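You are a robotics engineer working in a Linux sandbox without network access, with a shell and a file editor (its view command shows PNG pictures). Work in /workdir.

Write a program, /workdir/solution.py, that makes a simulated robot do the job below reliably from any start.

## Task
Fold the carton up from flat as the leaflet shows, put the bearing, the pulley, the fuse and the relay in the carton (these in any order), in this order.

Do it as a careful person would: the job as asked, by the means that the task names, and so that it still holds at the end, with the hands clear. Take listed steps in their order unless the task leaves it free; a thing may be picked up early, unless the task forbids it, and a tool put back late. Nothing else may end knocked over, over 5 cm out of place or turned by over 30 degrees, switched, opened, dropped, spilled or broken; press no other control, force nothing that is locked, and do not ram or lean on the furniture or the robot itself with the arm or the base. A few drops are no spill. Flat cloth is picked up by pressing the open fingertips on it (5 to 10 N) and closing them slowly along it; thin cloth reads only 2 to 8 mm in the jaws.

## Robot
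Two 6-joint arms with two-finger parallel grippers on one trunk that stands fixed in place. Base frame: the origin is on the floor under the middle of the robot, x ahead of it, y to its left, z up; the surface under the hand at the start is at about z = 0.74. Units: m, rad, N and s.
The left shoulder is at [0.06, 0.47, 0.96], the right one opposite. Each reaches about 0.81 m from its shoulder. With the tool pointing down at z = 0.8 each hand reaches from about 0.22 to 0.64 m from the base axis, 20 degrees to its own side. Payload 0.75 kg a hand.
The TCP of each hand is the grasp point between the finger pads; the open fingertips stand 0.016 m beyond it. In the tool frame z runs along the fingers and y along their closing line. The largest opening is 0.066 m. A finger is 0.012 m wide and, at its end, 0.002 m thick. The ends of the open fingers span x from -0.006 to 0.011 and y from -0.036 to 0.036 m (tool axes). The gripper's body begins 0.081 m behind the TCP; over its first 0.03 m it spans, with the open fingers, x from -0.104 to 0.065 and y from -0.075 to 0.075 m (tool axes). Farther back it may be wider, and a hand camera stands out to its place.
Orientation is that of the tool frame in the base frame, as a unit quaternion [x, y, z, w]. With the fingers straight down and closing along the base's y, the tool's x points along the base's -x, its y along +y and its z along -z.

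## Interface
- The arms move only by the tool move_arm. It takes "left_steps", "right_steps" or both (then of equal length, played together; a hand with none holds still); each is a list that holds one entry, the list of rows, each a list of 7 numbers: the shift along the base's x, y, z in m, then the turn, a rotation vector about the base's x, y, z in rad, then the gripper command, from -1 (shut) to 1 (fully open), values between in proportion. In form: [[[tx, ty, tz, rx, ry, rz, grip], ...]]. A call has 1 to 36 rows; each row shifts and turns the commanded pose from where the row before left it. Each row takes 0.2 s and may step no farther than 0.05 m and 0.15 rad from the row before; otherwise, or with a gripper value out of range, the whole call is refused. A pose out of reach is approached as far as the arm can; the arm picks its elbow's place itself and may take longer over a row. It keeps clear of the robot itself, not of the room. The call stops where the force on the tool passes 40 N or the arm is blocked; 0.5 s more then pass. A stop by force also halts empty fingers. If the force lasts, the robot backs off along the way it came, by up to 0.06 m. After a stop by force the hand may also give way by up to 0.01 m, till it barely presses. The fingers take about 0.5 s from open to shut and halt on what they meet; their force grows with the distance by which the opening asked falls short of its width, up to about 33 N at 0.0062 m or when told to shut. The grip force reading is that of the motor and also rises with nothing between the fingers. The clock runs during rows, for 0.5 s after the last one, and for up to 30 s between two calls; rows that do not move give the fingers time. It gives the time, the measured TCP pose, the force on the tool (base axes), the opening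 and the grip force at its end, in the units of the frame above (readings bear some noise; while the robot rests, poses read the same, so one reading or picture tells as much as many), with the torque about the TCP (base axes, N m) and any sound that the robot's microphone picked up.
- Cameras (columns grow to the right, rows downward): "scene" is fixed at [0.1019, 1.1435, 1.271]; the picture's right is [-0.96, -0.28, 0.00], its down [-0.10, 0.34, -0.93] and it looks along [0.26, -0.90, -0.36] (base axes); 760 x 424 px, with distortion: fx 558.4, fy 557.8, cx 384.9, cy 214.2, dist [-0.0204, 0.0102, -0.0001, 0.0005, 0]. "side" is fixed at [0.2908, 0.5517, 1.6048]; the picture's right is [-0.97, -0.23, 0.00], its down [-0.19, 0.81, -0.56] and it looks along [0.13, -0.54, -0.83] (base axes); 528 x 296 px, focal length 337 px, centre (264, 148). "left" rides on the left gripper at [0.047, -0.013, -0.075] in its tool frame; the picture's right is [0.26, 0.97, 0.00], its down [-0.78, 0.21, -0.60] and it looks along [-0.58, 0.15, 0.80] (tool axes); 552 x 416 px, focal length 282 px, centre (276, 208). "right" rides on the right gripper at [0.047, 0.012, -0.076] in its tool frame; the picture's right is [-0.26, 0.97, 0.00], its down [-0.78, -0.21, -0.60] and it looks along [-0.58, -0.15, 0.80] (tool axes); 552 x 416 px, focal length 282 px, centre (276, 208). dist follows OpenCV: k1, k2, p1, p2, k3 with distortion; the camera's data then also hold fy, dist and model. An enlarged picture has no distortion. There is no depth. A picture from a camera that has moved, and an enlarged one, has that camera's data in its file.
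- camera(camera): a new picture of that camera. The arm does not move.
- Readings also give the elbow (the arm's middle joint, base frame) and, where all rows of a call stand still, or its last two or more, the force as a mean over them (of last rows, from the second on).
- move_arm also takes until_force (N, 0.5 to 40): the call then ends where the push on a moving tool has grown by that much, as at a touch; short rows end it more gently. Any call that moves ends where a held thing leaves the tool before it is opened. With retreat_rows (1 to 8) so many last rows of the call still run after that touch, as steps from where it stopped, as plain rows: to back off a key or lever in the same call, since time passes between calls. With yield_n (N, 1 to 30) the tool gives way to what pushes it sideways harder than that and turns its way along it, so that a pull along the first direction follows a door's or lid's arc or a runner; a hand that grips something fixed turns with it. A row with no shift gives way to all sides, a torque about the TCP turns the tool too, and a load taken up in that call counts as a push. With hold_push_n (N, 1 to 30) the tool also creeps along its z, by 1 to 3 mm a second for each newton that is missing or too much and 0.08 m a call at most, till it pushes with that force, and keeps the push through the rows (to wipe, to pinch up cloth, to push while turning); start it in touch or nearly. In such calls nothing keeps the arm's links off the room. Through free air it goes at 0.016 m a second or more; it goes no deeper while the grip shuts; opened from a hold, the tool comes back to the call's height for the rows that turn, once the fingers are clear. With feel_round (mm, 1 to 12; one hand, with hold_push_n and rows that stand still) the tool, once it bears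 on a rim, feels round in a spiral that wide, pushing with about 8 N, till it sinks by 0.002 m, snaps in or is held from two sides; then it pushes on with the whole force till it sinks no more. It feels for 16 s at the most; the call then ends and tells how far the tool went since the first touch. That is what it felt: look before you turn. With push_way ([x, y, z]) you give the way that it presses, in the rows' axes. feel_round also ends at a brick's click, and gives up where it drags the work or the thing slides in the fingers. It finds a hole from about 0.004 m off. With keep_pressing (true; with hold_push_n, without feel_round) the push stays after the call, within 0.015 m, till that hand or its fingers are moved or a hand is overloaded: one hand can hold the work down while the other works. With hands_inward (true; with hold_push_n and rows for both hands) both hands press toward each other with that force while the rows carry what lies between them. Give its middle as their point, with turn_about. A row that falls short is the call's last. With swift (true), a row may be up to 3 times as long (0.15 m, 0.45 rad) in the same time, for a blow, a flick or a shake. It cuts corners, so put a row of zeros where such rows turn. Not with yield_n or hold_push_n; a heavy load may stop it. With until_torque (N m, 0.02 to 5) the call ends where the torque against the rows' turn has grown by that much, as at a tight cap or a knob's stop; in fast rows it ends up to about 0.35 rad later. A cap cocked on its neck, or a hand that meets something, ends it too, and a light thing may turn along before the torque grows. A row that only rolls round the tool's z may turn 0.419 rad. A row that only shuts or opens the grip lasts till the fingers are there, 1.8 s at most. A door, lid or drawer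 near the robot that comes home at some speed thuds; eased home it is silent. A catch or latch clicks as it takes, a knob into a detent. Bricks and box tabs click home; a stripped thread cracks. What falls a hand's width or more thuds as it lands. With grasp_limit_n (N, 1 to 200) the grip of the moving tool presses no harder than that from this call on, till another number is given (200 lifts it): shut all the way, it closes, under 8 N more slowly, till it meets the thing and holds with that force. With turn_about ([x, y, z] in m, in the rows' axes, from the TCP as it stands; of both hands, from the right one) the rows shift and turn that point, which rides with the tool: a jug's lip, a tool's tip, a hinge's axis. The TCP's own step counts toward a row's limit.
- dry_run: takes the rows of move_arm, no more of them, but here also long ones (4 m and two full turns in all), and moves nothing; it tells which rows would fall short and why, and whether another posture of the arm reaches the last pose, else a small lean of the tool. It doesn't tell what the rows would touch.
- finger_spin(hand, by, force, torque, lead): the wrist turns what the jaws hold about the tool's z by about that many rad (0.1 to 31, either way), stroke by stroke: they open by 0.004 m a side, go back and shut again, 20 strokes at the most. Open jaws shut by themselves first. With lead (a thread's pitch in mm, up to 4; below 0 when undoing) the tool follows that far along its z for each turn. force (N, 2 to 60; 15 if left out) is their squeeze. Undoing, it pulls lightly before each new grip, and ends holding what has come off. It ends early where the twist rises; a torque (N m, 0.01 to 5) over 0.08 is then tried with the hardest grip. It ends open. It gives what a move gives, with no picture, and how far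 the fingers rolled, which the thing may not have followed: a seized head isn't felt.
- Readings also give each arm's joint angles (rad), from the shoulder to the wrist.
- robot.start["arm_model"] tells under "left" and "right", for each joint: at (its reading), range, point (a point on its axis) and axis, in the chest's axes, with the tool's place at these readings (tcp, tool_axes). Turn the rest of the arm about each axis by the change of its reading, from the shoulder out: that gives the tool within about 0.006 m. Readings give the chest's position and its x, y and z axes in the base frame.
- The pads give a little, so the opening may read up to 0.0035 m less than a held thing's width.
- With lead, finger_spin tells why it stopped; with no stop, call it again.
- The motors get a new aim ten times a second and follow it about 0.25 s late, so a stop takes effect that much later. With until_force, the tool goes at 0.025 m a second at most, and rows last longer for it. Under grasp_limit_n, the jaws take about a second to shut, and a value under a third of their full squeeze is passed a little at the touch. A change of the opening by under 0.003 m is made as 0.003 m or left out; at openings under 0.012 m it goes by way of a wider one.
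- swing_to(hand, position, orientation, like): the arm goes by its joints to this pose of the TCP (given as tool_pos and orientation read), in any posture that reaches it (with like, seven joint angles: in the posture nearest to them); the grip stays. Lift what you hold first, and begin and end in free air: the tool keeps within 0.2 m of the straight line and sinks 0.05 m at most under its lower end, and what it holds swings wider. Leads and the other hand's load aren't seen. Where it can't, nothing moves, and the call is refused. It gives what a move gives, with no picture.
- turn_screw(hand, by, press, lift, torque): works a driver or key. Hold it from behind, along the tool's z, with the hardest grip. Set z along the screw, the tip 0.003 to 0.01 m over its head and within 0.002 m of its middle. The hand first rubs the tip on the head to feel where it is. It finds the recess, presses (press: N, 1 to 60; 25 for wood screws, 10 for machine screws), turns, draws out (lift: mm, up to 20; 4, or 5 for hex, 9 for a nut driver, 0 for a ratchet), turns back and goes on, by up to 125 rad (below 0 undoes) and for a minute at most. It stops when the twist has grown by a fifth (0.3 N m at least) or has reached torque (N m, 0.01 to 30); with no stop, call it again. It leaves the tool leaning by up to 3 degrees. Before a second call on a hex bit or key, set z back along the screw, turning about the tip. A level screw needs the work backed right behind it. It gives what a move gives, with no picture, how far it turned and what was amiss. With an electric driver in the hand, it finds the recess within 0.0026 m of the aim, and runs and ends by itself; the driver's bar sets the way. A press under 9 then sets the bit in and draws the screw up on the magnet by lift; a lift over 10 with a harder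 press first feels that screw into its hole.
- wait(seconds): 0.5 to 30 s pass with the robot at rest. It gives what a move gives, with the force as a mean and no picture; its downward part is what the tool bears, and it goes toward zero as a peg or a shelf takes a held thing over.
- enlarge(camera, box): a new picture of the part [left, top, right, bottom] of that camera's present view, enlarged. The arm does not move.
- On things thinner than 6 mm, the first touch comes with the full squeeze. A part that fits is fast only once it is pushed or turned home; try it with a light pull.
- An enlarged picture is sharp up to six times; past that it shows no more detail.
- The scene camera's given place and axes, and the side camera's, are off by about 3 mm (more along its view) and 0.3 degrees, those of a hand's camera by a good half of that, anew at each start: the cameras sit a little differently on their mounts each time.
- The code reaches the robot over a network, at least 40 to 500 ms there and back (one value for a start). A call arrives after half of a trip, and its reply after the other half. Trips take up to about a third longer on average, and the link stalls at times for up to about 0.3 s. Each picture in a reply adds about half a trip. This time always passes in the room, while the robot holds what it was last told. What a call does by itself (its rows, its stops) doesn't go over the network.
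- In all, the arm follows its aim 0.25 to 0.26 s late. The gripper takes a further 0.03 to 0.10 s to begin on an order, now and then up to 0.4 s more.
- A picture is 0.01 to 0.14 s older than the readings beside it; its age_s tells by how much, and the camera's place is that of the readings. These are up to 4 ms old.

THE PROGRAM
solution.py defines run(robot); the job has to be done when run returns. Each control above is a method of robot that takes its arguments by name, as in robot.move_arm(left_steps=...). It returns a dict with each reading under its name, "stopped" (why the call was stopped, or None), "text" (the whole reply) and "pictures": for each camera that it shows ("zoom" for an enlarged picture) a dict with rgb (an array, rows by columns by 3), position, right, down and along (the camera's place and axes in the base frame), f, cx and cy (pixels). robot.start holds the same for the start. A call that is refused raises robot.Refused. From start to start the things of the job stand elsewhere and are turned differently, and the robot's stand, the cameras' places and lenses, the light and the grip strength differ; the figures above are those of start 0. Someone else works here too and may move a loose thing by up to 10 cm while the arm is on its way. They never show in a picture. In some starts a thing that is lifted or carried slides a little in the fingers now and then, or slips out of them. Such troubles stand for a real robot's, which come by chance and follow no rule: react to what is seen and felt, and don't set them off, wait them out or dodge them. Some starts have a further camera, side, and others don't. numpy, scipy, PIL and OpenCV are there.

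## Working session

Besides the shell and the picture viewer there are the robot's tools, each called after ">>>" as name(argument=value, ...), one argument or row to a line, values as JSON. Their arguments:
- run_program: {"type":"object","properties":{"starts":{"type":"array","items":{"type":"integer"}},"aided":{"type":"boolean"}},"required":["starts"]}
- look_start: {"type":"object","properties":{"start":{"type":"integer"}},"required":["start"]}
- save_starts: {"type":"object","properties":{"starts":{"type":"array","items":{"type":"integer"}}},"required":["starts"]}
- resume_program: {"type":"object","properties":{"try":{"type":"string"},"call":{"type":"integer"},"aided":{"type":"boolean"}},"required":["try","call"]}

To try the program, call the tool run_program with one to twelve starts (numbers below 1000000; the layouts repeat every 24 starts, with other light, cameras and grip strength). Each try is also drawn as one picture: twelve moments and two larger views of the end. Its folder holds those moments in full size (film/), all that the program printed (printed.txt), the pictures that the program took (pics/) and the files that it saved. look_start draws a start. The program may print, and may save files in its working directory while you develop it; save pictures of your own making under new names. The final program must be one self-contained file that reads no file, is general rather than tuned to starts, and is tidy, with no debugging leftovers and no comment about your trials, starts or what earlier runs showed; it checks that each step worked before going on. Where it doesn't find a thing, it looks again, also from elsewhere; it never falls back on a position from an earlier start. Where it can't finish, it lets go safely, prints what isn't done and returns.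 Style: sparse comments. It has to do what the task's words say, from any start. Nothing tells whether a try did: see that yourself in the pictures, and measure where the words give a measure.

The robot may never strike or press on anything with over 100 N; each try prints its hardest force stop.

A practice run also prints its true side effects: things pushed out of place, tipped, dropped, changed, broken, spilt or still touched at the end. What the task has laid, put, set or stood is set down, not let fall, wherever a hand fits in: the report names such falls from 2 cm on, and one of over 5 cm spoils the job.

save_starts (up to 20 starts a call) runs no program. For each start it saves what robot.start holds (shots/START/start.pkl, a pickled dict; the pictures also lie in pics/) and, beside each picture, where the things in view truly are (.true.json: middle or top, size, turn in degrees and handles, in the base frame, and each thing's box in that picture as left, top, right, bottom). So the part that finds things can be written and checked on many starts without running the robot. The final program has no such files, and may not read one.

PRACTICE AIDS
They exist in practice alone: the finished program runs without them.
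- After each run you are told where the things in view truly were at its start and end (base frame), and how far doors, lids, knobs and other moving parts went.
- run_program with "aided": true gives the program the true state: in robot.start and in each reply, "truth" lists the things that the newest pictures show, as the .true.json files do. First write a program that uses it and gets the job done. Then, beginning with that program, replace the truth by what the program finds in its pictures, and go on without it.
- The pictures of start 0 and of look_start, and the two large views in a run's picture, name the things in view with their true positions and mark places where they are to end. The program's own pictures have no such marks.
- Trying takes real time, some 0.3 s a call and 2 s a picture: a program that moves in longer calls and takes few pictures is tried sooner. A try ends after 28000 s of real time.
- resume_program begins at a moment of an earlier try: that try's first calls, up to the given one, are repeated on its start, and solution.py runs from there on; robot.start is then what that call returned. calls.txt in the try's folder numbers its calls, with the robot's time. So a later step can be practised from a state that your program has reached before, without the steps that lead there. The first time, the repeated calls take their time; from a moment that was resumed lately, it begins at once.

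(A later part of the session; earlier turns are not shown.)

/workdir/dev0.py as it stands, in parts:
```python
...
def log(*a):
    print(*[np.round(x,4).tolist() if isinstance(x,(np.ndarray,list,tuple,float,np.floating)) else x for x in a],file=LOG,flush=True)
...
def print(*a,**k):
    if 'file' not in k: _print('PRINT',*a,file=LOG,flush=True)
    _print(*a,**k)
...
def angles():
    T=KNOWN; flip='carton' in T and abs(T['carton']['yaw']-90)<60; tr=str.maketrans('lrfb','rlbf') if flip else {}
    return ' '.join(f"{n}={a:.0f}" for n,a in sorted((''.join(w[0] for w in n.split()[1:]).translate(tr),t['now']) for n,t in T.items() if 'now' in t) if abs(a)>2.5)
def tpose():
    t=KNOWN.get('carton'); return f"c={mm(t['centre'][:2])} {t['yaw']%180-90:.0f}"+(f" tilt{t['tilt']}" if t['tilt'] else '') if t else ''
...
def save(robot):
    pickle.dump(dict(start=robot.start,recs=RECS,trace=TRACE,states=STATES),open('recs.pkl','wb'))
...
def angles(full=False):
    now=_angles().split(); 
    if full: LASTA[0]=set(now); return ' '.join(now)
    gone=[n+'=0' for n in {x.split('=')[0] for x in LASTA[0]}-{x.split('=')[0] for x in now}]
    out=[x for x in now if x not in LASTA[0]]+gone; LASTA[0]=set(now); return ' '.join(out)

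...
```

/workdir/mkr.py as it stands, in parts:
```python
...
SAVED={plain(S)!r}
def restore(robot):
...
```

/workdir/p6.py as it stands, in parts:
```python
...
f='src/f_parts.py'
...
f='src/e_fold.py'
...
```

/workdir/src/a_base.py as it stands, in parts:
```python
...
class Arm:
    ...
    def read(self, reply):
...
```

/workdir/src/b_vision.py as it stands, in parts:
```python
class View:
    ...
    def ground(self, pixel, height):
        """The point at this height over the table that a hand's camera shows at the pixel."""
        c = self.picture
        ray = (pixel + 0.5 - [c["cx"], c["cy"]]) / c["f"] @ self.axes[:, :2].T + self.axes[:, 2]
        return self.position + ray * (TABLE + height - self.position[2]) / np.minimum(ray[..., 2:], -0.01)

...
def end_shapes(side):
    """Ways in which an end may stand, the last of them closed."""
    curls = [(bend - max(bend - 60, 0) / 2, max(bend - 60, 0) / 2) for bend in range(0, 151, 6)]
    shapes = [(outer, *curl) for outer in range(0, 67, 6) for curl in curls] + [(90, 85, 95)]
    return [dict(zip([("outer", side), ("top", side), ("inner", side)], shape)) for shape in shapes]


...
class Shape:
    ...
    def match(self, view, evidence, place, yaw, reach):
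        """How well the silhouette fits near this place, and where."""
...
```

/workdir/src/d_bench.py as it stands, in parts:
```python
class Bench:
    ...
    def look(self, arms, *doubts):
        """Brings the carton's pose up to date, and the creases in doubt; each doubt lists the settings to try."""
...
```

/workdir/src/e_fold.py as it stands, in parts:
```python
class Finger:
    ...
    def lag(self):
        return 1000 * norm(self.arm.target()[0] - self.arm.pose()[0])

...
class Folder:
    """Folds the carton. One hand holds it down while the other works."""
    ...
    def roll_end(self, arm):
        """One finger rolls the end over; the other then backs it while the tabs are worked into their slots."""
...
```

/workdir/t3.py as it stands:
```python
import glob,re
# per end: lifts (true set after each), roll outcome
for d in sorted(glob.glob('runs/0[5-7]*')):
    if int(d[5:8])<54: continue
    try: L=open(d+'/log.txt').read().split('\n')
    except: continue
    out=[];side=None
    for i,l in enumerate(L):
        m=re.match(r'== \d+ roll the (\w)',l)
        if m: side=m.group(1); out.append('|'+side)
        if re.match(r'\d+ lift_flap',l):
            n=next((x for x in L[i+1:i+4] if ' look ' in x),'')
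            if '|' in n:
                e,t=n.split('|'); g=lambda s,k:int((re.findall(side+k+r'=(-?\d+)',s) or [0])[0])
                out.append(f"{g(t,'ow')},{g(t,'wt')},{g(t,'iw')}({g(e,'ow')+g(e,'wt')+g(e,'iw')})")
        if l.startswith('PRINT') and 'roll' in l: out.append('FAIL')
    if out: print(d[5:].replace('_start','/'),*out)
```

```bash
cd /workdir; cat > y12.py <<'E'
def run(robot):
    VERBOSE[0]=2
    SAVED['arms']=[{k:v for k,v in s.items() if k!='command'} for s in SAVED['arms']]
    b,k=restore(robot); f=Folder(b); r=b.rig; arm=r.right
    try:
        shapes=end_shapes(1); log('start',angles(True),tpose())
        b.look([arm],shapes); b.look([arm],shapes)
        f.ground[arm]=0.0003
        f.roll_end(arm)
        b.look([arm],shapes)
    finally: save(robot)
E
python3 mkr.py 092_start199 327 y12.py | head -3; cat src/d_*.py; sed -n '/^class Arm/,$p' src/a_base.py
```

```text
runs/092_start199
324 526.9 s move_arm
325 527.7 s move_arm


class Bench:
    """The robot and what it knows of the things on its table."""

    def __init__(self, robot):
        self.robot, self.rig, self.carton, self.table_edge = robot, Rig(robot), Carton(), None

    def look_pose(self, arm, lean=25):
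        end = self.carton.point(arm.side * 0.17, 0, 0)
        end[:2] = np.clip(end[0], 0.37, 0.47), -arm.side * np.clip(-arm.side * end[1], 0.14, 0.26)
        return aimed_at(end, sidewise(arm, -Y, lean), 0.25)

    def clear_for(self, arm):
        """Takes the other hand out of the middle of the table."""
        other = self.rig.other(arm)
        if -other.side * other.target()[0][1] < 0.16:
            self.rig.travel({other: [self.look_pose(other)]})

    def withdraw(self):
        """Opens the hands a little and takes them clear, by turns in case they are in each other's way."""
        waiting = sorted(self.rig.arms, key=lambda arm: arm.holding)
        for arm in waiting * 4:
            if arm not in waiting:
                continue
            try:
                arm.relax()
                position, axes = arm.pose()
                if position[2] < ALOFT[2] - 0.01:
                    loose, back = min(arm.opening + 0.012, OPEN), position - 0.03 * axes[:, 2]
                    self.rig.move({arm: [(position, axes, loose), STAY, STAY, (back, None, None)]})
                self.rig.travel({arm: [self.look_pose(arm)]})
                waiting.remove(arm)
            except Setback:
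                continue

    def insist(self, what, step, *arguments, tries=5):
        """Tries the step till it works; tells whether it did."""
        for _ in range(tries):
            try:
                step(*arguments)
                return True
            except Setback as setback:
                print(f"Trying to {what}: {setback}.")
                self.withdraw()
        return False

    def find_blank(self):
        """Finds the flat blank, and from it how the arms' readings are off."""
        rig, carton, sightings = self.rig, self.carton, []
        scene = View(self.robot.camera(camera="scene")["pictures"]["scene"])
        state = carton.search_pose([scene], {**carton.state, "x": 0.45, "y": 0, "yaw": 0}, 0.2, 90, 0.02)
        state = carton.search_pose([scene], state, 0.024, 8, 0.008)
        carton.state = carton.refine([scene], state, carton.POSE, (5, 3, 2))[0]
        freedom = {**carton.POSE, "z": 0.02, "roll": 5, "pitch": 5}
        for hold, lean, back, distance in ((sidewise, 25, 0, 0.25), (endwise, 40, 0, 0.24), (endwise, 12, 0.06, 0.21),
                                           (sidewise, 10, 0, 0.19), (sidewise, 35, 0.06, 0.3)):
            ends = {arm: np.minimum(carton.point(arm.side * 0.17, 0, 0), [0.47, 1, 1]) - back * X for arm in rig.arms}
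            for arm, end in ends.items():
                end[1] = -arm.side * max(-arm.side * end[1], 0.14)
            rig.travel({arm: [aimed_at(end, hold(arm, -Y, lean), distance)] for arm, end in ends.items()})
            for view in map(rig.view, rig.arms):
                state = carton.search_pose([view], carton.state, 0.07, 12, 0.01)
                state, (matches,), share = carton.refine([view], state, freedom, (24, 16, 10, 6, 4, 3))
                if share > 0.8 and len(matches[0]) > 60:
                    sightings.append(Sighting(carton, view, state, matches))
            misses = calibrate(rig.arms, carton, sightings)
        sightings = [s for s, miss in zip(sightings, misses) if miss < 5]
        if len(sightings) < len(misses):
            calibrate(rig.arms, carton, sightings)
        if min(sum(s.view.arm is arm for s in sightings) for arm in rig.arms) < 3:
            raise Setback("the blank was not seen alike from all sides")

    def look(self, arms, *doubts):
        """Brings the carton's pose up to date, and the creases in doubt; each doubt lists the settings to try."""
        rig, views = self.rig, []
        for lean in 25, 8:
            if views or not set(arms) <= set(rig.views):
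                rig.travel({arm: [self.look_pose(arm, lean)] for arm in arms})
                rig.views = {arm: rig.view(arm) for arm in arms}
            views += [rig.views[arm].within(self.table_edge) for arm in arms]
            if self.carton.fit(views, doubts, held=any(arm.holding for arm in rig.arms)):
                return
        raise Setback("the carton is not where it was looked for")
class Arm:
    """Kinematics of one arm, and commands that allow for its soft, sticky joints."""

    JOINTS = [0, 1, 3, 4, 5, 6]
    STICTION = np.array([1.7, 0, 6, 2.5, 3.8, 2.5]) / 1000
    LOADED_STICTION = np.array([0, 0.75, 0, 0, 0, 0])
    STIFFNESS = np.array([90, 250, 270, 60, 90, 10.0])
    SAG = np.array([0, 2.26, 2.05, 2.5, 3, 0]) / 1000
    MOST_LOAD = np.array([0.05, 0.012, 0.012, 0.02, 0.02, 0.02])

    def __init__(self, start, name):
        model = start["arm_model"][name]
        chest, origin = np.array(start["chest axes"]).T, np.array(start["chest position"])
        self.name, self.side = name, 1 if name == "right" else -1
        self.home = np.array(model["at"])[self.JOINTS]
        self.limits = np.array(model["range"])[self.JOINTS]
        self.points = np.array(model["point"])[self.JOINTS] @ chest.T + origin
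        self.axes = np.array([unit(chest @ model["axis"][j]) for j in self.JOINTS])
        self.tcp = chest @ model["tcp"] + origin
        self.tool = Rotation.from_matrix(chest @ np.array(model["tool_axes"]).T).as_matrix()
        self.offset, self.mount = np.zeros(6), np.zeros(6)
        self.bias, self.heading = np.zeros(6), np.zeros(6)
        self.relax()
        self.read(start)
        self.halt(OPEN)

    def halt(self, width):
        """At the start and after a stop, the arm is told to stay where it is."""
        self.aim, self.width, self.command = self.q.copy(), width, self.forward(self.q - self.sag(self.q))[:2]

    def read(self, reply):
        position = np.array(reply[self.name + "_tool_pos"])
        axes = Rotation.from_quat(reply[self.name + "_orientation"]).as_matrix()
        self.reading = position, axes
        self.opening = reply[self.name + "_opening"]
        self.force = np.array(reply[self.name + "_ft_force"])
        # The pose reads finer than the joint angles do.
        q = np.array(reply[self.name + "_joint angles"])[self.JOINTS]
        p, r, jacobian, _ = self.forward(q)
        weight = np.repeat([1e4, 1e3], 3)
        a, miss = jacobian * weight[:, None], np.r_[position - p, turn_of(axes @ r.T)] * weight
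        self.q = q + np.linalg.solve(a.T @ a + np.eye(6) / 0.002 ** 2, a.T @ miss)

    def forward(self, q):
        r, t, axes, points = np.eye(3), NONE, [], []
        for axis, point, step in zip(self.axes, self.points, turn(self.axes * (q - self.home)[:, None])):
            axes.append(r @ axis)
            points.append(r @ point + t)
            r, t = r @ step, t + r @ (point - step @ point)
        p, axes, points = r @ self.tcp + t, np.array(axes), np.array(points)
        return p, r @ self.tool, np.vstack([np.cross(axes, p - points).T, axes.T]), points

    def inverse(self, position, axes, q):
        weight = np.repeat([1, 0.2], 3)
        for _ in range(60):
            p, r, jacobian, _ = self.forward(q + self.offset)
            a, miss = jacobian * weight[:, None], np.r_[position - p, turn_of(axes @ r.T)] * weight
            if norm(miss) < 1e-4:
                break
            step = np.linalg.solve(a.T @ a + 1e-4 * np.eye(6), a.T @ miss)
            q = np.clip(q + step / max(1, abs(step).max() / 0.3), *self.limits.T)
        if norm(miss) > 1e-3:
            raise Setback(f"the {self.name} hand does not reach {np.round(position, 2)}")
        return q

    def sag(self, q):
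        p, r, jacobian, points = self.forward(q)
        torque = np.zeros(6)
        for mass, centre, n in (0.8, points[1:3].mean(0), 2), (0.9, points[3], 3), (0.9, p - 0.11 * r[:, 2], 6):
            torque[:n] += np.sum(jacobian[3:].T[:n] * np.cross(centre - points[:n], -9.81 * mass * Z), 1)
        return torque * self.SAG

    def pose(self):
        return self.forward(self.q + self.offset)[:2]

    def target(self):
        return self.forward(self.aim + self.offset)[:2]

    def tip(self, finger=None):
        position, axes = self.pose()
        return position + fingertip(axes, self.opening, finger)

    def away(self, point):
        return unit((point - self.points[1]) * [1, 1, 0])

    def span(self, point):
        return norm((point - self.points[1])[:2])

    def stretch(self, position, axes):
        """Distance from the shoulder to the wrist at this pose of the tool."""
        return norm(position - 0.2 * axes[:, 2] - self.points[1])

    def relax(self):
        self.push, self.load, self.holding = NONE, np.zeros(6), False

    def learn(self, moved):
        """Makes up for the miss after a move in free air. A gross one means that the robot has changed its command."""
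        if norm(self.pose()[0] - self.target()[0]) > 0.009:
            self.command = self.command_for(self.q)
        else:
            self.bias += 0.2 * moved * np.clip(self.aim - self.q, -0.008, 0.008)

    def strain(self):
        """Leans harder into a load that holds the hand back."""
        self.load = np.clip(self.load + 0.5 * (self.aim - self.q), -self.MOST_LOAD, self.MOST_LOAD)

    def plan(self, way, step, swing):
        """Joint angles and openings along straight lines through (position, axes, width); None keeps one."""
        (p, r), q, width, stations = self.target(), self.aim, self.width, []
        for position, axes, wanted in way:
            position, axes = p if position is None else position, r if axes is None else axes
            wanted, twist = width if wanted is None else wanted, turn_of(axes @ r.T)
            n = max(1, int(np.ceil(max(norm(position - p) / step, norm(twist) / swing) - 1e-6)))
            for t in np.arange(1, n + 1) / n:
                q = self.inverse(p + t * (position - p), turn(t * twist) @ r, q)
                stations.append((q, width + t * (wanted - width)))
            p, r, width = position, axes, wanted
        return stations

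    def effort(self, q):
        return self.forward(q)[2][:3].T @ self.push / self.STIFFNESS

    def command_for(self, q):
        """The pose to ask for so that the arm, heading as it is, comes to q and pushes with self.push there."""
        sag = self.sag(q)
        stiction = (self.STICTION + self.LOADED_STICTION * abs(sag)) * self.heading
        return self.forward(q + stiction + self.effort(q) + self.bias + self.load - sag)[:2]

    def commands(self, stations):
        last, poses = self.aim.copy(), []
        for q, _ in stations:
            moved = abs(q - last) > 0.0015
            self.heading[moved], last[moved] = np.sign(q - last)[moved], q[moved]
            poses.append(self.command_for(q))
        return poses
```

>>> resume_program(
  try="091_start199",
  call=374,
  aided=true,
)

```text
start 199: the program ran to its end; ended at 651 s after 20 calls; force stops 1, the hardest at 40 N; side effects: carton45 is still touched; picture: runs/093_start199/film.png
truly, at the start (base frame, m): carton middle [0.424, -0.059, 0.741], turned 86.0 degrees; bearing middle [0.265, 0.394, 0.75], turned -20.0 degrees; carton inside top [0.42, -0.058, 0.743], turned 86.0 degrees; pulley middle [0.443, 0.343, 0.755], turned -75.0 degrees; fuse middle [0.557, -0.304, 0.754], turned -150.0 degrees; relay middle [0.277, -0.263, 0.756], turned -42.0 degrees; carton left outer wall middle [0.413, -0.206, 0.741], turned to 0.0 degrees (shut 90.0, open 0.0); carton left back ear middle [0.309, -0.2, 0.741], turned to 0.0 degrees (shut 90.0, open 0.0); carton left wall top middle [0.411, -0.238, 0.741], turned to 0.0 degrees (shut 90.0, open 0.0); carton left inner wall middle [0.409, -0.27, 0.741], turned to 0.0 degrees (shut 90.0, open 0.0); carton right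 back ear middle [0.331, 0.098, 0.741], turned to 0.0 degrees (shut 90.0, open 0.0); carton right outer wall middle [0.435, 0.088, 0.741], turned to 0.0 degrees (shut 90.0, open 0.0); carton right wall top middle [0.438, 0.121, 0.741], turned to 0.0 degrees (shut 90.0, open 0.0); carton back wall middle [0.319, -0.051, 0.741], turned to 0.0 degrees (shut 90.0, open 0.0); carton left front ear middle [0.517, -0.215, 0.741], turned to 0.0 degrees (shut 90.0, open 0.0); carton right inner wall middle [0.44, 0.152, 0.741], turned to 0.0 degrees (shut 90.0, open 0.0)
truly, at the end (base frame, m): carton middle [0.401, -0.013, 0.741], turned 91.0 degrees; bearing middle [0.265, 0.394, 0.75], turned -20.0 degrees; carton inside top [0.397, -0.014, 0.743], turned 91.0 degrees; pulley middle [0.44, 0.424, 0.755], turned -75.0 degrees; fuse middle [0.554, -0.43, 0.754], turned -150.0 degrees; relay middle [0.311, -0.432, 0.756], turned -41.0 degrees; carton right inner wall middle [0.399, 0.098, 0.771], turned to 88.6 degrees (shut 90.0, open 0.0); carton right outer wall middle [0.398, 0.105, 0.771], turned to 89.5 degrees (shut 90.0, open 0.0); carton right wall top middle [0.399, 0.102, 0.799], turned to 90.7 degrees (shut 90.0, open 0.0); carton right back ear middle [0.356, 0.101, 0.77], turned to 89.6 degrees (shut 90.0, open 0.0); carton right front ear middle [0.441, 0.103, 0.77], turned to 89.6 degrees (shut 90.0, open 0.0); carton back wall middle [0.324, -0.015, 0.771], turned to 88.5 degrees (shut 90.0, open 0.0); carton front wall middle [0.479, -0.012, 0.771], turned to 88.4 degrees (shut 90.0, open 0.0); carton left wall top middle [0.405, -0.168, 0.791], turned to 32.8 degrees (shut 90.0, open 0.0); carton left inner wall middle [0.405, -0.142, 0.806], turned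 to 71.3 degrees (shut 90.0, open 0.0); carton left back ear middle [0.362, -0.132, 0.77], turned to 86.5 degrees (shut 90.0, open 0.0)
truly, parts that move: carton left outer wall turns from 90 (shut) to 0 (open) degrees: 0 at the start, -2.4 to 90.6 on the way, 88.9 at the end; carton left back ear turns from 90 (shut) to 0 (open) degrees: 0 at the start, -75 to 162.3 on the way, 86.5 at the end; carton left wall top turns from 90 (shut) to 0 (open) degrees: 0 at the start, 0 to 60.5 on the way, 32.8 at the end; carton left inner wall turns from 90 (shut) to 0 (open) degrees: 0 at the start, -0.1 to 138.9 on the way, 71.3 at the end; carton right back ear turns from 90 (shut) to 0 (open) degrees: 0 at the start, -75 to 162.1 on the way, 89.6 at the end; carton right outer wall turns from 90 (shut) to 0 (open) degrees: 0 at the start, -0.1 to 90.8 on the way, 89.5 at the end; carton right wall top turns from 90 (shut) to 0 (open) degrees: 0 at the start, -0.1 to 98.5 on the way, 90.7 at the end; carton back wall turns from 90 (shut) to 0 (open) degrees: 0 at the start, 0 to 160.3 on the way, 88.5 at the end
```

```bash
cd /workdir; cut -c1-200 runs/093*/log.txt; ls runs/093*/pics | tail -8; ls runs/091_start199/pics/*.png | sed -n 86,100p
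```

```text
start bw=88 fw=88 lbe=90 lfe=90 liw=88 low=90 lwt=91 riw=30 row=40 rwt=5 c=[400, -13] 1
2 look r [400, -16] 1.1 z0.2 q0.79 n239 row=102 rwt=88 riw=97 | c=[400, -13] 1 bw=88 fw=88 lbe=90 lfe=90 liw=88 low=90 lwt=91 riw=30 row=40 rwt=5
2 look r [400, -16] 1.1 z0.3 q0.80 n238 row=103 rwt=88 riw=97 | c=[400, -13] 1 bw=88 fw=88 lbe=90 lfe=90 liw=88 low=90 lwt=91 riw=30 row=40 rwt=5
    [100, 0, 86] at [99, -2, 89] lag4 w66 [-6, -4, 3]  rbe=89 rfe=89 riw=37 row=86 rwt=7
    [79, 0, 70] at [77, 0, 78] lag8 w54 [-3, -4, -2]  liw=89 rbe=90 rfe=90 riw=56 row=90 rwt=14
    [77, 0, 53] at [78, 0, 52] lag1 w49 [-5, -4, 3]  riw=97 row=88 rwt=17
    [75, 0, 35] at [76, -3, 33] lag4 w49 [-6, -5, 3]  riw=119 row=89 rwt=14
    [87, 0, 16] at [86, -3, 18] lag3 w36 [-6, -5, 4]  riw=139 row=90
    rock [109, 20] lean 7 w10.5 [5, 4, 1] riw=126 row=91 rwt=51
    rock [108, 20] lean -3 w15.6 [-8, -7, 5] row=90 rwt=44
    rock [110, 20] lean 7 w9.7 [8, 7, -3] riw=124 rwt=55
    rock [111, 19] lean -4 w8.6 [-9, -9, 11] riw=121 rwt=59
    rock [111, 19] lean -8 w9.7 [-10, -11, 10] riw=120 rwt=60
    rock [112, 19] lean -12 w12.1 [-10, -11, 9] 
    rock [113, 18] lean -16 w15.2 [-7, -10, 7] riw=119
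    rock [115, 18] lean -20 w18.3 [-8, -14, 6] 
    rock [109, 17] lean -21 w32.8 [0, 0, 2] riw=117 rwt=50
    rock [106, 20] lean -0 w32.8 [9, 10, -4] riw=115 row=89 rwt=44
18 roll_end right  | 
20 look r [403, -7] 2.1 z-0.3 q0.90 n168 row=49 rwt=80 riw=23 | c=[401, -13] 1 bw=88 fw=88 lbe=90 lfe=90 liw=89 low=90 lwt=91 rbe=90 rfe=86 riw=71 row=89 rwt=33
425_right.json
425_right.png
444_right.json
444_right.png
runs/091_start199/pics/388_left.png
runs/091_start199/pics/389_right.png
runs/091_start199/pics/397_left.png
runs/091_start199/pics/398_right.png
runs/091_start199/pics/403_right.png
runs/091_start199/pics/414_right.png
runs/091_start199/pics/423_right.png
runs/091_start199/pics/447_left.png
runs/091_start199/pics/448_right.png
runs/091_start199/pics/452_left.png
runs/091_start199/pics/453_right.png
runs/091_start199/pics/458_right.png
runs/091_start199/pics/484_left.png
runs/091_start199/pics/485_right.png
runs/091_start199/pics/489_left.png
```

```bash
cd /workdir; sed -i "s#runs/0\[5-7\]\*#runs/0[5-9]*#" t3.py; python3 t3.py; python3 - <<'E'
import glob,re,collections
# max inner angle during lifts, by stage
for d in sorted(glob.glob('/workdir/runs/0[5-9]*')):
    if int(d.split('/')[-1][:3])<54: continue
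    try: L=open(d+'/log.txt').read().split('\n')
    except: continue
    out=[]
    for i,l in enumerate(L):
        m=re.match(r'\d+ lift_flap (\w)',l)
        if m:
            iw=[int(x) for k in L[i-6:i] for x in re.findall(m.group(1)+r'iw=(-?\d+)',k)]
            if iw and max(iw)>=16: out.append((m.group(1),max(iw)))
    if out: print(d[-12:],out)
E
```

```text
054/19 |l 0,26,0(25) FAIL |r 0,27,0(24)
055/0 |l 3,14,0(16) |r 4,13,0(14)
055/15 |l 0,27,3(29) |r 0,14,0(12)
055/21 |l 0,27,3(27) |r 0,27,0(25)
055/3 |l 0,26,0(23) |r 0,26,0(27)
055/5 |l 0,0,0(2) 0,0,0(1) 0,0,0(3) FAIL 0,0,0(0) 0,0,0(0) FAIL 0,0,0(-2) 0,27,0(26) |r 0,28,3(24)
055/8 |l 0,28,0(28) FAIL |r 0,19,14(29)
057/5 |l 0,26,0(26) |r 3,12,0(9) 4,14,0(29)
058/1 |l 0,27,0(25) FAIL |r 0,18,0(17)
058/10 |l 0,27,0(25) FAIL |r 3,14,0(12)
058/2 |l 0,28,3(29) |r 0,14,0(18)
058/6 |l 0,17,0(17) FAIL FAIL FAIL FAIL FAIL FAIL
058/7 |l 0,12,0(14) |r 0,13,0(15)
058/9 |l 0,27,3(27) |r 0,28,0(20)
059/1 FAIL
061/11 |l 0,28,0(26) |r 0,21,0(21)
061/12 |l 0,27,3(28) |r 0,22,0(22)
061/13 |l 0,26,0(24) FAIL FAIL FAIL FAIL FAIL FAIL
061/14 |l 0,20,10(27) |r 0,15,3(18)
061/16 |l 0,17,13(28) FAIL |r 0,24,0(23)
061/6 |l 0,24,5(28) |r 0,27,3(31)
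062/13 |l 0,26,0(26) |r 0,17,0(16)
063/17 |l 0,21,0(19) |r 0,21,0(22)
063/18 |l 0,19,14(31) |r 0,19,0(16)
063/20 |l 0,26,0(27) |r 0,15,0(11) 5,16,0(16)
063/22 |l 0,26,0(27) |r 0,28,3(27)
063/23 |l 0,27,0(27) |r 0,19,3(18)
063/4 |l 0,18,4(17) |r 0,17,4(20)
065/120 |l 0,16,0(17) |r 0,16,0(13)
065/121 |l 0,27,0(25) |r 0,16,3(18)
065/122 |l 0,26,4(27) |r 0,16,3(14)
065/123 |l 0,26,0(24) |r 0,14,0(13)
065/125 |l 0,25,4(26) |r 0,17,0(9) 0,20,0(14)
065/126 |l 0,24,3(25) |r 0,15,0(15)
065/127 |l 0,28,0(28) |r 0,13,0(17)
065/128 |l 0,26,3(26) |r 3,14,0(14)
065/129 |l 0,26,0(24) |r 0,14,0(16)
065/130 |l 0,26,0(28) |r 0,18,0(14)
065/131 |l 0,27,0(29) |r 3,12,0(14)
065/133 |l 0,26,3(27) |r 0,14,0(14)
078/175 |l 0,3,0(5) 4,8,0(17) FAIL |r 0,10,0(19) FAIL
078/179 |l 0,27,0(26) |r 0,13,0(11)
080/127 |l 0,27,0(28) |r 0,26,0(24)
080/131 |l 0,26,0(26) |r 0,13,0(16)
080/175 |l 0,27,0(28) |r 4,11,0(10) 4,12,0(12)
080/179 |l 0,26,0(27) |r 0,13,0(12)
081/175 |l FAIL FAIL |r FAIL FAIL
082/175 |l |r
084/183 |l 3,11,0(15) |r 3,15,0(12)
/055_start15 [('l', 16)]
/055_start21 [('l', 16)]
s/055_start5 [('r', 17)]
s/055_start8 [('l', 16), ('r', 37)]
s/057_start5 [('l', 16)]
s/058_start2 [('l', 17)]
s/058_start9 [('l', 16)]
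/061_start12 [('l', 16)]
/061_start14 [('l', 30)]
/061_start16 [('l', 36)]
s/061_start6 [('l', 21), ('r', 17)]
/062_start13 [('l', 16)]
/063_start18 [('l', 36)]
/063_start20 [('l', 17)]
/063_start22 [('l', 16), ('r', 16)]
/063_start23 [('r', 16)]
s/063_start4 [('l', 16), ('r', 17)]
065_start120 [('l', 16)]
065_start122 [('l', 18)]
065_start125 [('l', 18)]
065_start126 [('l', 17)]
065_start127 [('l', 16)]
065_start128 [('l', 17)]
065_start130 [('l', 16)]
065_start131 [('l', 16)]
065_start133 [('l', 17)]
080_start175 [('l', 16)]
080_start179 [('l', 16)]
088_start188 [('l', 19)]
092_start193 [('l', 16), ('r', 19)]
092_start202 [('l', 17), ('r', 16)]Traceback (most recent call last):
  File "/workdir/t3.py", line 15, in <module>
    out.append(f"{g(t,'ow')},{g(t,'wt')},{g(t,'iw')}({g(e,'ow')+g(e,'wt')+g(e,'iw')})")
                  ~^^^^^^^^
  File "/workdir/t3.py", line 14, in <lambda>
    e,t=n.split('|'); g=lambda s,k:int((re.findall(side+k+r'=(-?\d+)',s) or [0])[0])
                                                   ~~~~^~
TypeError: unsupported operand type(s) for +: 'NoneType' and 'str'
```

```bash
cd /workdir; awk '/roll the left end/,/raise_end left/' runs/092_start202/log.txt | cut -c1-150 | head -70; cat fl.sh
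```

```text
== 245 roll the left end over
245 look lr [392, -3] 0.0 z0.6 q0.98 n382 low=-1 lwt=8 liw=-7 | c=[395, -1] 0 bw=79 fw=78 lbe=82 lfe=83 rbe=82 rfe=84
245 look lr [392, -3] 0.0 z0.6 q0.98 n382 | c=[395, -1] 0 
  press r z5.1 v-3 F[-4, -7, 15] r0.47 
249 look l [392, -2] -0.1 z0.7 q1.00 n178 | c=[395, -1] 0 
249 look l [392, -2] -0.1 z0.7 q1.00 n178 low=-2 lwt=10 liw=-6 | c=[395, -1] 0 bw=79 fw=78 lbe=82 lfe=83 rbe=82 rfe=84
  plant [246, -4, 0] ground -0.1 F 17
    [238, 0, 0] at [239, -3, 0] lag2 w66 [-11, 15, 9] 13 
    [234, 0, 25] at [233, -1, 24] lag1 w66 [-1, 9, -5] 15 liw=8 low=3 lwt=9 rfe=83
    [228, 0, 39] at [226, -2, 37] lag3 w66 [0, 10, -5] 12 liw=14 low=5 lwt=14
    [217, 0, 52] at [202, -13, 47] lag21 w66 [0, 0, -6] 9 low=0 lwt=0 liw=0
    [197, 0, 57] at [187, -8, 57] lag13 w66 [-7, 6, 1] 9 
    [258, 0, 38] at [257, 1, 38] lag1 w66 [9, -5, -5] 10 
258 lift_flap left  | 
260 look l [392, -2] -0.1 z1.3 q0.89 n177 low=-3 lwt=10 liw=2 | c=[396, -5] 0 bw=79 fw=78 lbe=82 lfe=83 rbe=82 rfe=83
  plant [245, -4, 0] ground 0.4 F 15
    [238, 0, 6] at [222, -10, 7] lag18 w66 [1, 0, -6] 11 
    [235, 0, 19] at [215, -9, 22] lag23 w66 [0, 0, -6] 8 
    [228, 0, 39] at [209, -12, 37] lag22 w66 [0, 0, -7] 9 
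    [217, 0, 52] at [202, -13, 47] lag20 w66 [0, 0, -7] 9 
    [197, 0, 57] at [187, -7, 57] lag12 w66 [-7, 6, 0] 6 
    [258, 0, 38] at [257, 2, 40] lag3 w66 [9, -5, -4] 7 
268 lift_flap left  | 
270 look l [392, -2] -0.1 z1.1 q0.89 n176 low=-3 lwt=10 liw=1 | c=[396, -5] 0 bw=79 fw=78 lbe=82 lfe=83 rbe=82 rfe=83
  plant [246, -3, 0] ground 0.1 F 15
    [238, 0, 6] at [222, -9, 7] lag18 w66 [0, -1, -6] 10 
    [235, 0, 20] at [215, -9, 22] lag22 w66 [0, 1, -6] 10 
    [228, 0, 39] at [208, -12, 37] lag24 w66 [-1, 0, -6] 9 
    [217, 0, 52] at [202, -13, 47] lag21 w66 [0, 1, -6] 11 
    [197, 0, 57] at [186, -7, 57] lag13 w66 [-7, 7, 1] 9 
    [258, 0, 38] at [257, 0, 41] lag3 w66 [8, -4, -5] 9 
278 lift_flap left  | 
280 look l [392, -3] -0.0 z1.1 q0.92 n180 low=-3 lwt=10 liw=-1 | c=[396, -4] 0 bw=79 fw=78 lbe=82 lfe=83 rbe=82 rfe=83
PRINT Trying to roll the left end over: the end slips off the finger.
286 look lr [392, -6] 0.1 z0.5 q0.98 n377 low=-1 lwt=5 liw=-4 | c=[395, -4] 0 bw=79 fw=78 lbe=82 lfe=83 rbe=82 rfe=83
286 look lr [392, -6] 0.1 z0.5 q0.98 n377 | c=[395, -4] 0 
  press r z5.1 v-2 F[-7, -9, 18] r0.47 
291 look l [393, -4] -0.0 z0.8 q0.99 n175 | c=[396, -3] 0 
291 look l [393, -4] -0.0 z0.9 q0.99 n175 low=-1 lwt=8 liw=-6 | c=[396, -3] 0 bw=79 fw=78 lbe=82 lfe=83 rbe=82 rfe=83
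  plant [247, -3, 0] ground -0.2 F 16
    [238, 0, 0] at [237, -3, 0] lag3 w66 [-9, 13, 5] 21 
    [234, 0, 26] at [232, -2, 25] lag3 w66 [-2, 10, -5] 22 liw=10 lwt=10
    [228, 0, 39] at [226, -2, 37] lag4 w66 [1, 9, -4] 21 liw=15 lwt=17
    [217, 0, 52] at [215, -3, 48] lag5 w66 [0, 6, -3] 19 liw=16 lwt=34
    [197, 0, 57] at [193, -4, 60] lag6 w66 [-9, 10, 10] 15 liw=17 lwt=56
    [258, 0, 38] at [259, -1, 38] lag1 w66 [8, -4, -5] 16 liw=3 lwt=24
299 lift_flap left  | 
301 look l [393, -4] -0.1 z0.7 q0.94 n189 low=-0 lwt=25 liw=1 | c=[397, -3] 0 bw=79 fw=78 lbe=82 lfe=83 liw=3 lwt=24 rbe=82 rfe=83
301 look l [393, -4] -0.2 z0.7 q0.96 n190 low=0 lwt=25 liw=0 | c=[397, -3] 0 bw=79 fw=78 lbe=82 lfe=83 liw=3 lwt=24 rbe=82 rfe=83
    [178, 0, 6] at [180, -1, 6] lag2 w66 [-6, 4, 4] 15 liw=6 low=5 lwt=31
    [162, 0, 25] at [166, 2, 26] lag5 w66 [-1, 4, -8] 14 liw=4 low=29 lwt=26
    [147, 0, 42] at [147, 0, 43] lag1 w66 [2, 2, -9] 15 low=56 lwt=25
    [127, 0, 50] at [126, 0, 52] lag2 w66 [-6, 7, 2] 14 lbe=88 lfe=88 low=82
    [210, 0, 75] at [211, 0, 76] lag1 w66 [8, -4, -6] 15 lbe=82 lfe=83 low=38 rbe=81
307 raise_end left  | 
#!/bin/bash
for d in /workdir/runs/$1*; do echo "## $(basename $d)"; sed 's/, / /g' $d/log.txt | awk '/plant \[24/{p=1; n=0; next} p&&/ at \[/{n++; if(n>=2&&n<=4){sub(/.* at /,""); sub(/w66 /,""); gsub(/[lr](iw|ow|wt)=/,""); gsub(/ [a-z]+=[0-9]+/,""); printf "%s | ", $0}} /lift_flap/{p=0; print $3}' | cut -c1-200; done
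```

```bash
cd /workdir; for r in 055_start8 061_start14 061_start16 063_start18 061_start6 088_start188 092_start193; do ./fl.sh $r; awk '/plant \[24/{n=0;p=1} p{n++; if(n==6) print "     4th:",$0} /lift_flap/{p=0}' runs/$r/log.txt | cut -c1-120; done
```

```text
## 055_start8
[236 -3 23] [-2 10 -6] 17 8 4 8 | [231 -3 35] [-1 9 -6] 17 12 6 12 | [221 -3 47] [0 7 -3] 18 16 3 27 | left
[236 -1 23] [-2 -11 -4] 18 8 3 8 | [232 -1 34] [0 -9 -3] 18 13 4 13 | [219 -1 48] [0 -6 -4] 21 17 34 0 | right
     4th:     [197, 0, 57] at [192, -3, 61] w66 [-8, 10, 8] 18 lwt=62 low=0
     4th:     [197, 0, 57] at [191, -1, 61] w66 [-5, -8, 9] 18 riw=37 rwt=45
## 061_start14
[234 -1 23] [-2 10 -5] 19 9 9 | [229 -2 35] [-1 9 -3] 20 15 3 15 | [217 -1 47] [-1 7 -3] 18 16 34 0 | left
[235 0 25] [-2 -10 -5] 19 10 3 10 | [228 -1 36] [0 -7 -5] 20 15 19 | [213 -5 47] [1 -3 -5] 19 12 23 | right
     4th:     [197, 0, 57] at [191, -1, 61] w66 [-9, 10, 11] 19 liw=30 lwt=48
     4th:     [197, 0, 57] at [192, -4, 56] w66 [-7, -8, 2] 20 rbe=81 row=17 rwt=38
## 061_start16
[234 -3 25] [0 8 -6] 23 9 3 9 | [229 -3 36] [0 9 -4] 21 14 4 15 | [216 -3 48] [1 6 -3] 22 18 34 0 | left
[235 -2 25] [-3 -10 -4] 19 11 11 | [229 -2 36] [-2 -8 -4] 19 15 21 | [214 -4 47] [1 -4 -6] 20 13 4 36 | right
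     4th:     [197, 0, 57] at [192, -3, 60] w66 [-9, 10, 10] 20 liw=36 lwt=43
     4th:     [197, 0, 57] at [192, -3, 56] w66 [-6, -8, 2] 19 riw=12 row=9 rwt=54
## 063_start18
[235 -3 24] [-2 11 -5] 18 9 3 9 | [228 -2 36] [0 8 -4] 17 16 20 0 | [216 -2 49] [2 6 -3] 18 17 36 | left
[236 -2 25] [-1 -10 -5] 18 10 10 | [230 -2 36] [0 -9 -3] 17 15 18 | [213 -5 48] [1 -4 -4] 15 13 5 37 | right
     4th:     [197, 0, 57] at [190, -3, 61] w66 [-7, 9, 8] 17 liw=36 lwt=46
     4th:     [197, 0, 57] at [194, -4, 56] w66 [-8, -8, 3] 16 riw=12 row=13 rwt=46
## 061_start6
[235 -3 24] [-2 11 -5] 16 9 3 9 | [228 -3 36] [-1 10 -4] 23 16 19 0 | [216 -4 48] [1 6 -2] 21 17 35 | left
[234 -3 25] [-3 -11 -6] 25 10 10 | [227 -3 38] [-1 -10 -4] 24 16 20 | [216 -3 49] [1 -6 -4] 23 17 35 | right
     4th:     [197, 0, 57] at [192, -4, 61] w66 [-8, 10, 10] 21 liw=21 lwt=57
     4th:     [197, 0, 57] at [192, -2, 61] w66 [-7, -9, 8] 20 rwt=61
## 088_start188
[234 -3 22] lag4 [-4 10 -6] 18 8 3 8 | [229 -3 35] lag5 [-3 10 -3] 18 14 4 14 | [217 -3 47] lag6 [-2 7 -2] 18 16 34 0 | left
[235 0 25] lag3 [-2 -11 -4] 20 10 3 10 | [223 -3 37] lag6 [1 -6 -4] 18 13 9 16 | [212 -6 46] lag9 [0 -4 -6] 20 15 16 19 | right
     4th:     [197, 0, 57] at [193, -3, 61] lag6 w66 [-9, 9, 11] 19 liw=19 lwt=57
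     4th:     [197, 0, 57] at [193, -4, 55] lag6 w66 [-6, -8, 2] 19 riw=14 row=19 rwt=34
## 092_start193
[233 -2 24] lag2 [-2 11 -6] 17 9 3 10 | [228 -2 35] lag5 [-1 9 -5] 17 14 4 14 | [217 -2 46] lag6 [0 7 -4] 14 16 34 0 | left
[234 -2 26] lag2 [-1 -11 -5] 22 10 3 10 | [225 -3 36] lag5 [1 -8 -3] 14 19 22 0 | [210 -9 45] lag13 [0 -4 -5] 14 17 14 21 | right
     4th:     [197, 0, 57] at [194, -3, 60] lag4 w66 [-8, 10, 8] 14 lwt=58
     4th:     [197, 0, 57] at [194, -6, 55] lag7 w66 [-7, -9, 3] 15 riw=18 row=16 rwt=33
```

```bash
cd /workdir; cat > t11.py <<'E'
import glob,re,sys
import numpy as np
rows=[]
for d in sorted(glob.glob('runs/0[5-9]*')+glob.glob('runs/1*')):
    if int(d[5:8])<int(sys.argv[1]): continue
    try: L=open(d+'/log.txt').read().split('\n')
    except: continue
    for i,l in enumerate(L):
        m=re.match(r'\d+ lift_flap (\w)',l)
        if not m or not L[i-7].strip().startswith('plant'): continue
        s=m.group(1); st=dict(ow=0,wt=0,iw=0); out=[]
        for k in L[i-6:i]:
            for n in st:
                x=re.findall(s+n+r'=(-?\d+)',k)
                if x: st[n]=int(x[0])
            a=re.search(r'at \[(.*?)\] lag(\d+) w\d+ \[(.*?)\] (\d*)',k)
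            out.append((eval(a.group(1)),eval(a.group(3)),a.group(4),dict(st)))
        f=lambda o:f"{o[0][0]},{o[0][1]:>3},{o[0][2]:>2} y{abs(o[1][1]):>2} {o[3]['ow']:>2}/{o[3]['wt']:>2}/{o[3]['iw']:>2}"
        print(d[5:].replace('_start','/').ljust(8),s,*[f(o)+' |' for o in out[:5]],'{ow}/{wt}/{iw}'.format(**out[5][3]))
E
python3 t11.py 63
```

```text
Traceback (most recent call last):
  File "/workdir/t11.py", line 17, in <module>
    out.append((eval(a.group(1)),eval(a.group(3)),a.group(4),dict(st)))
                     ^^^^^^^
AttributeError: 'NoneType' object has no attribute 'group'
```

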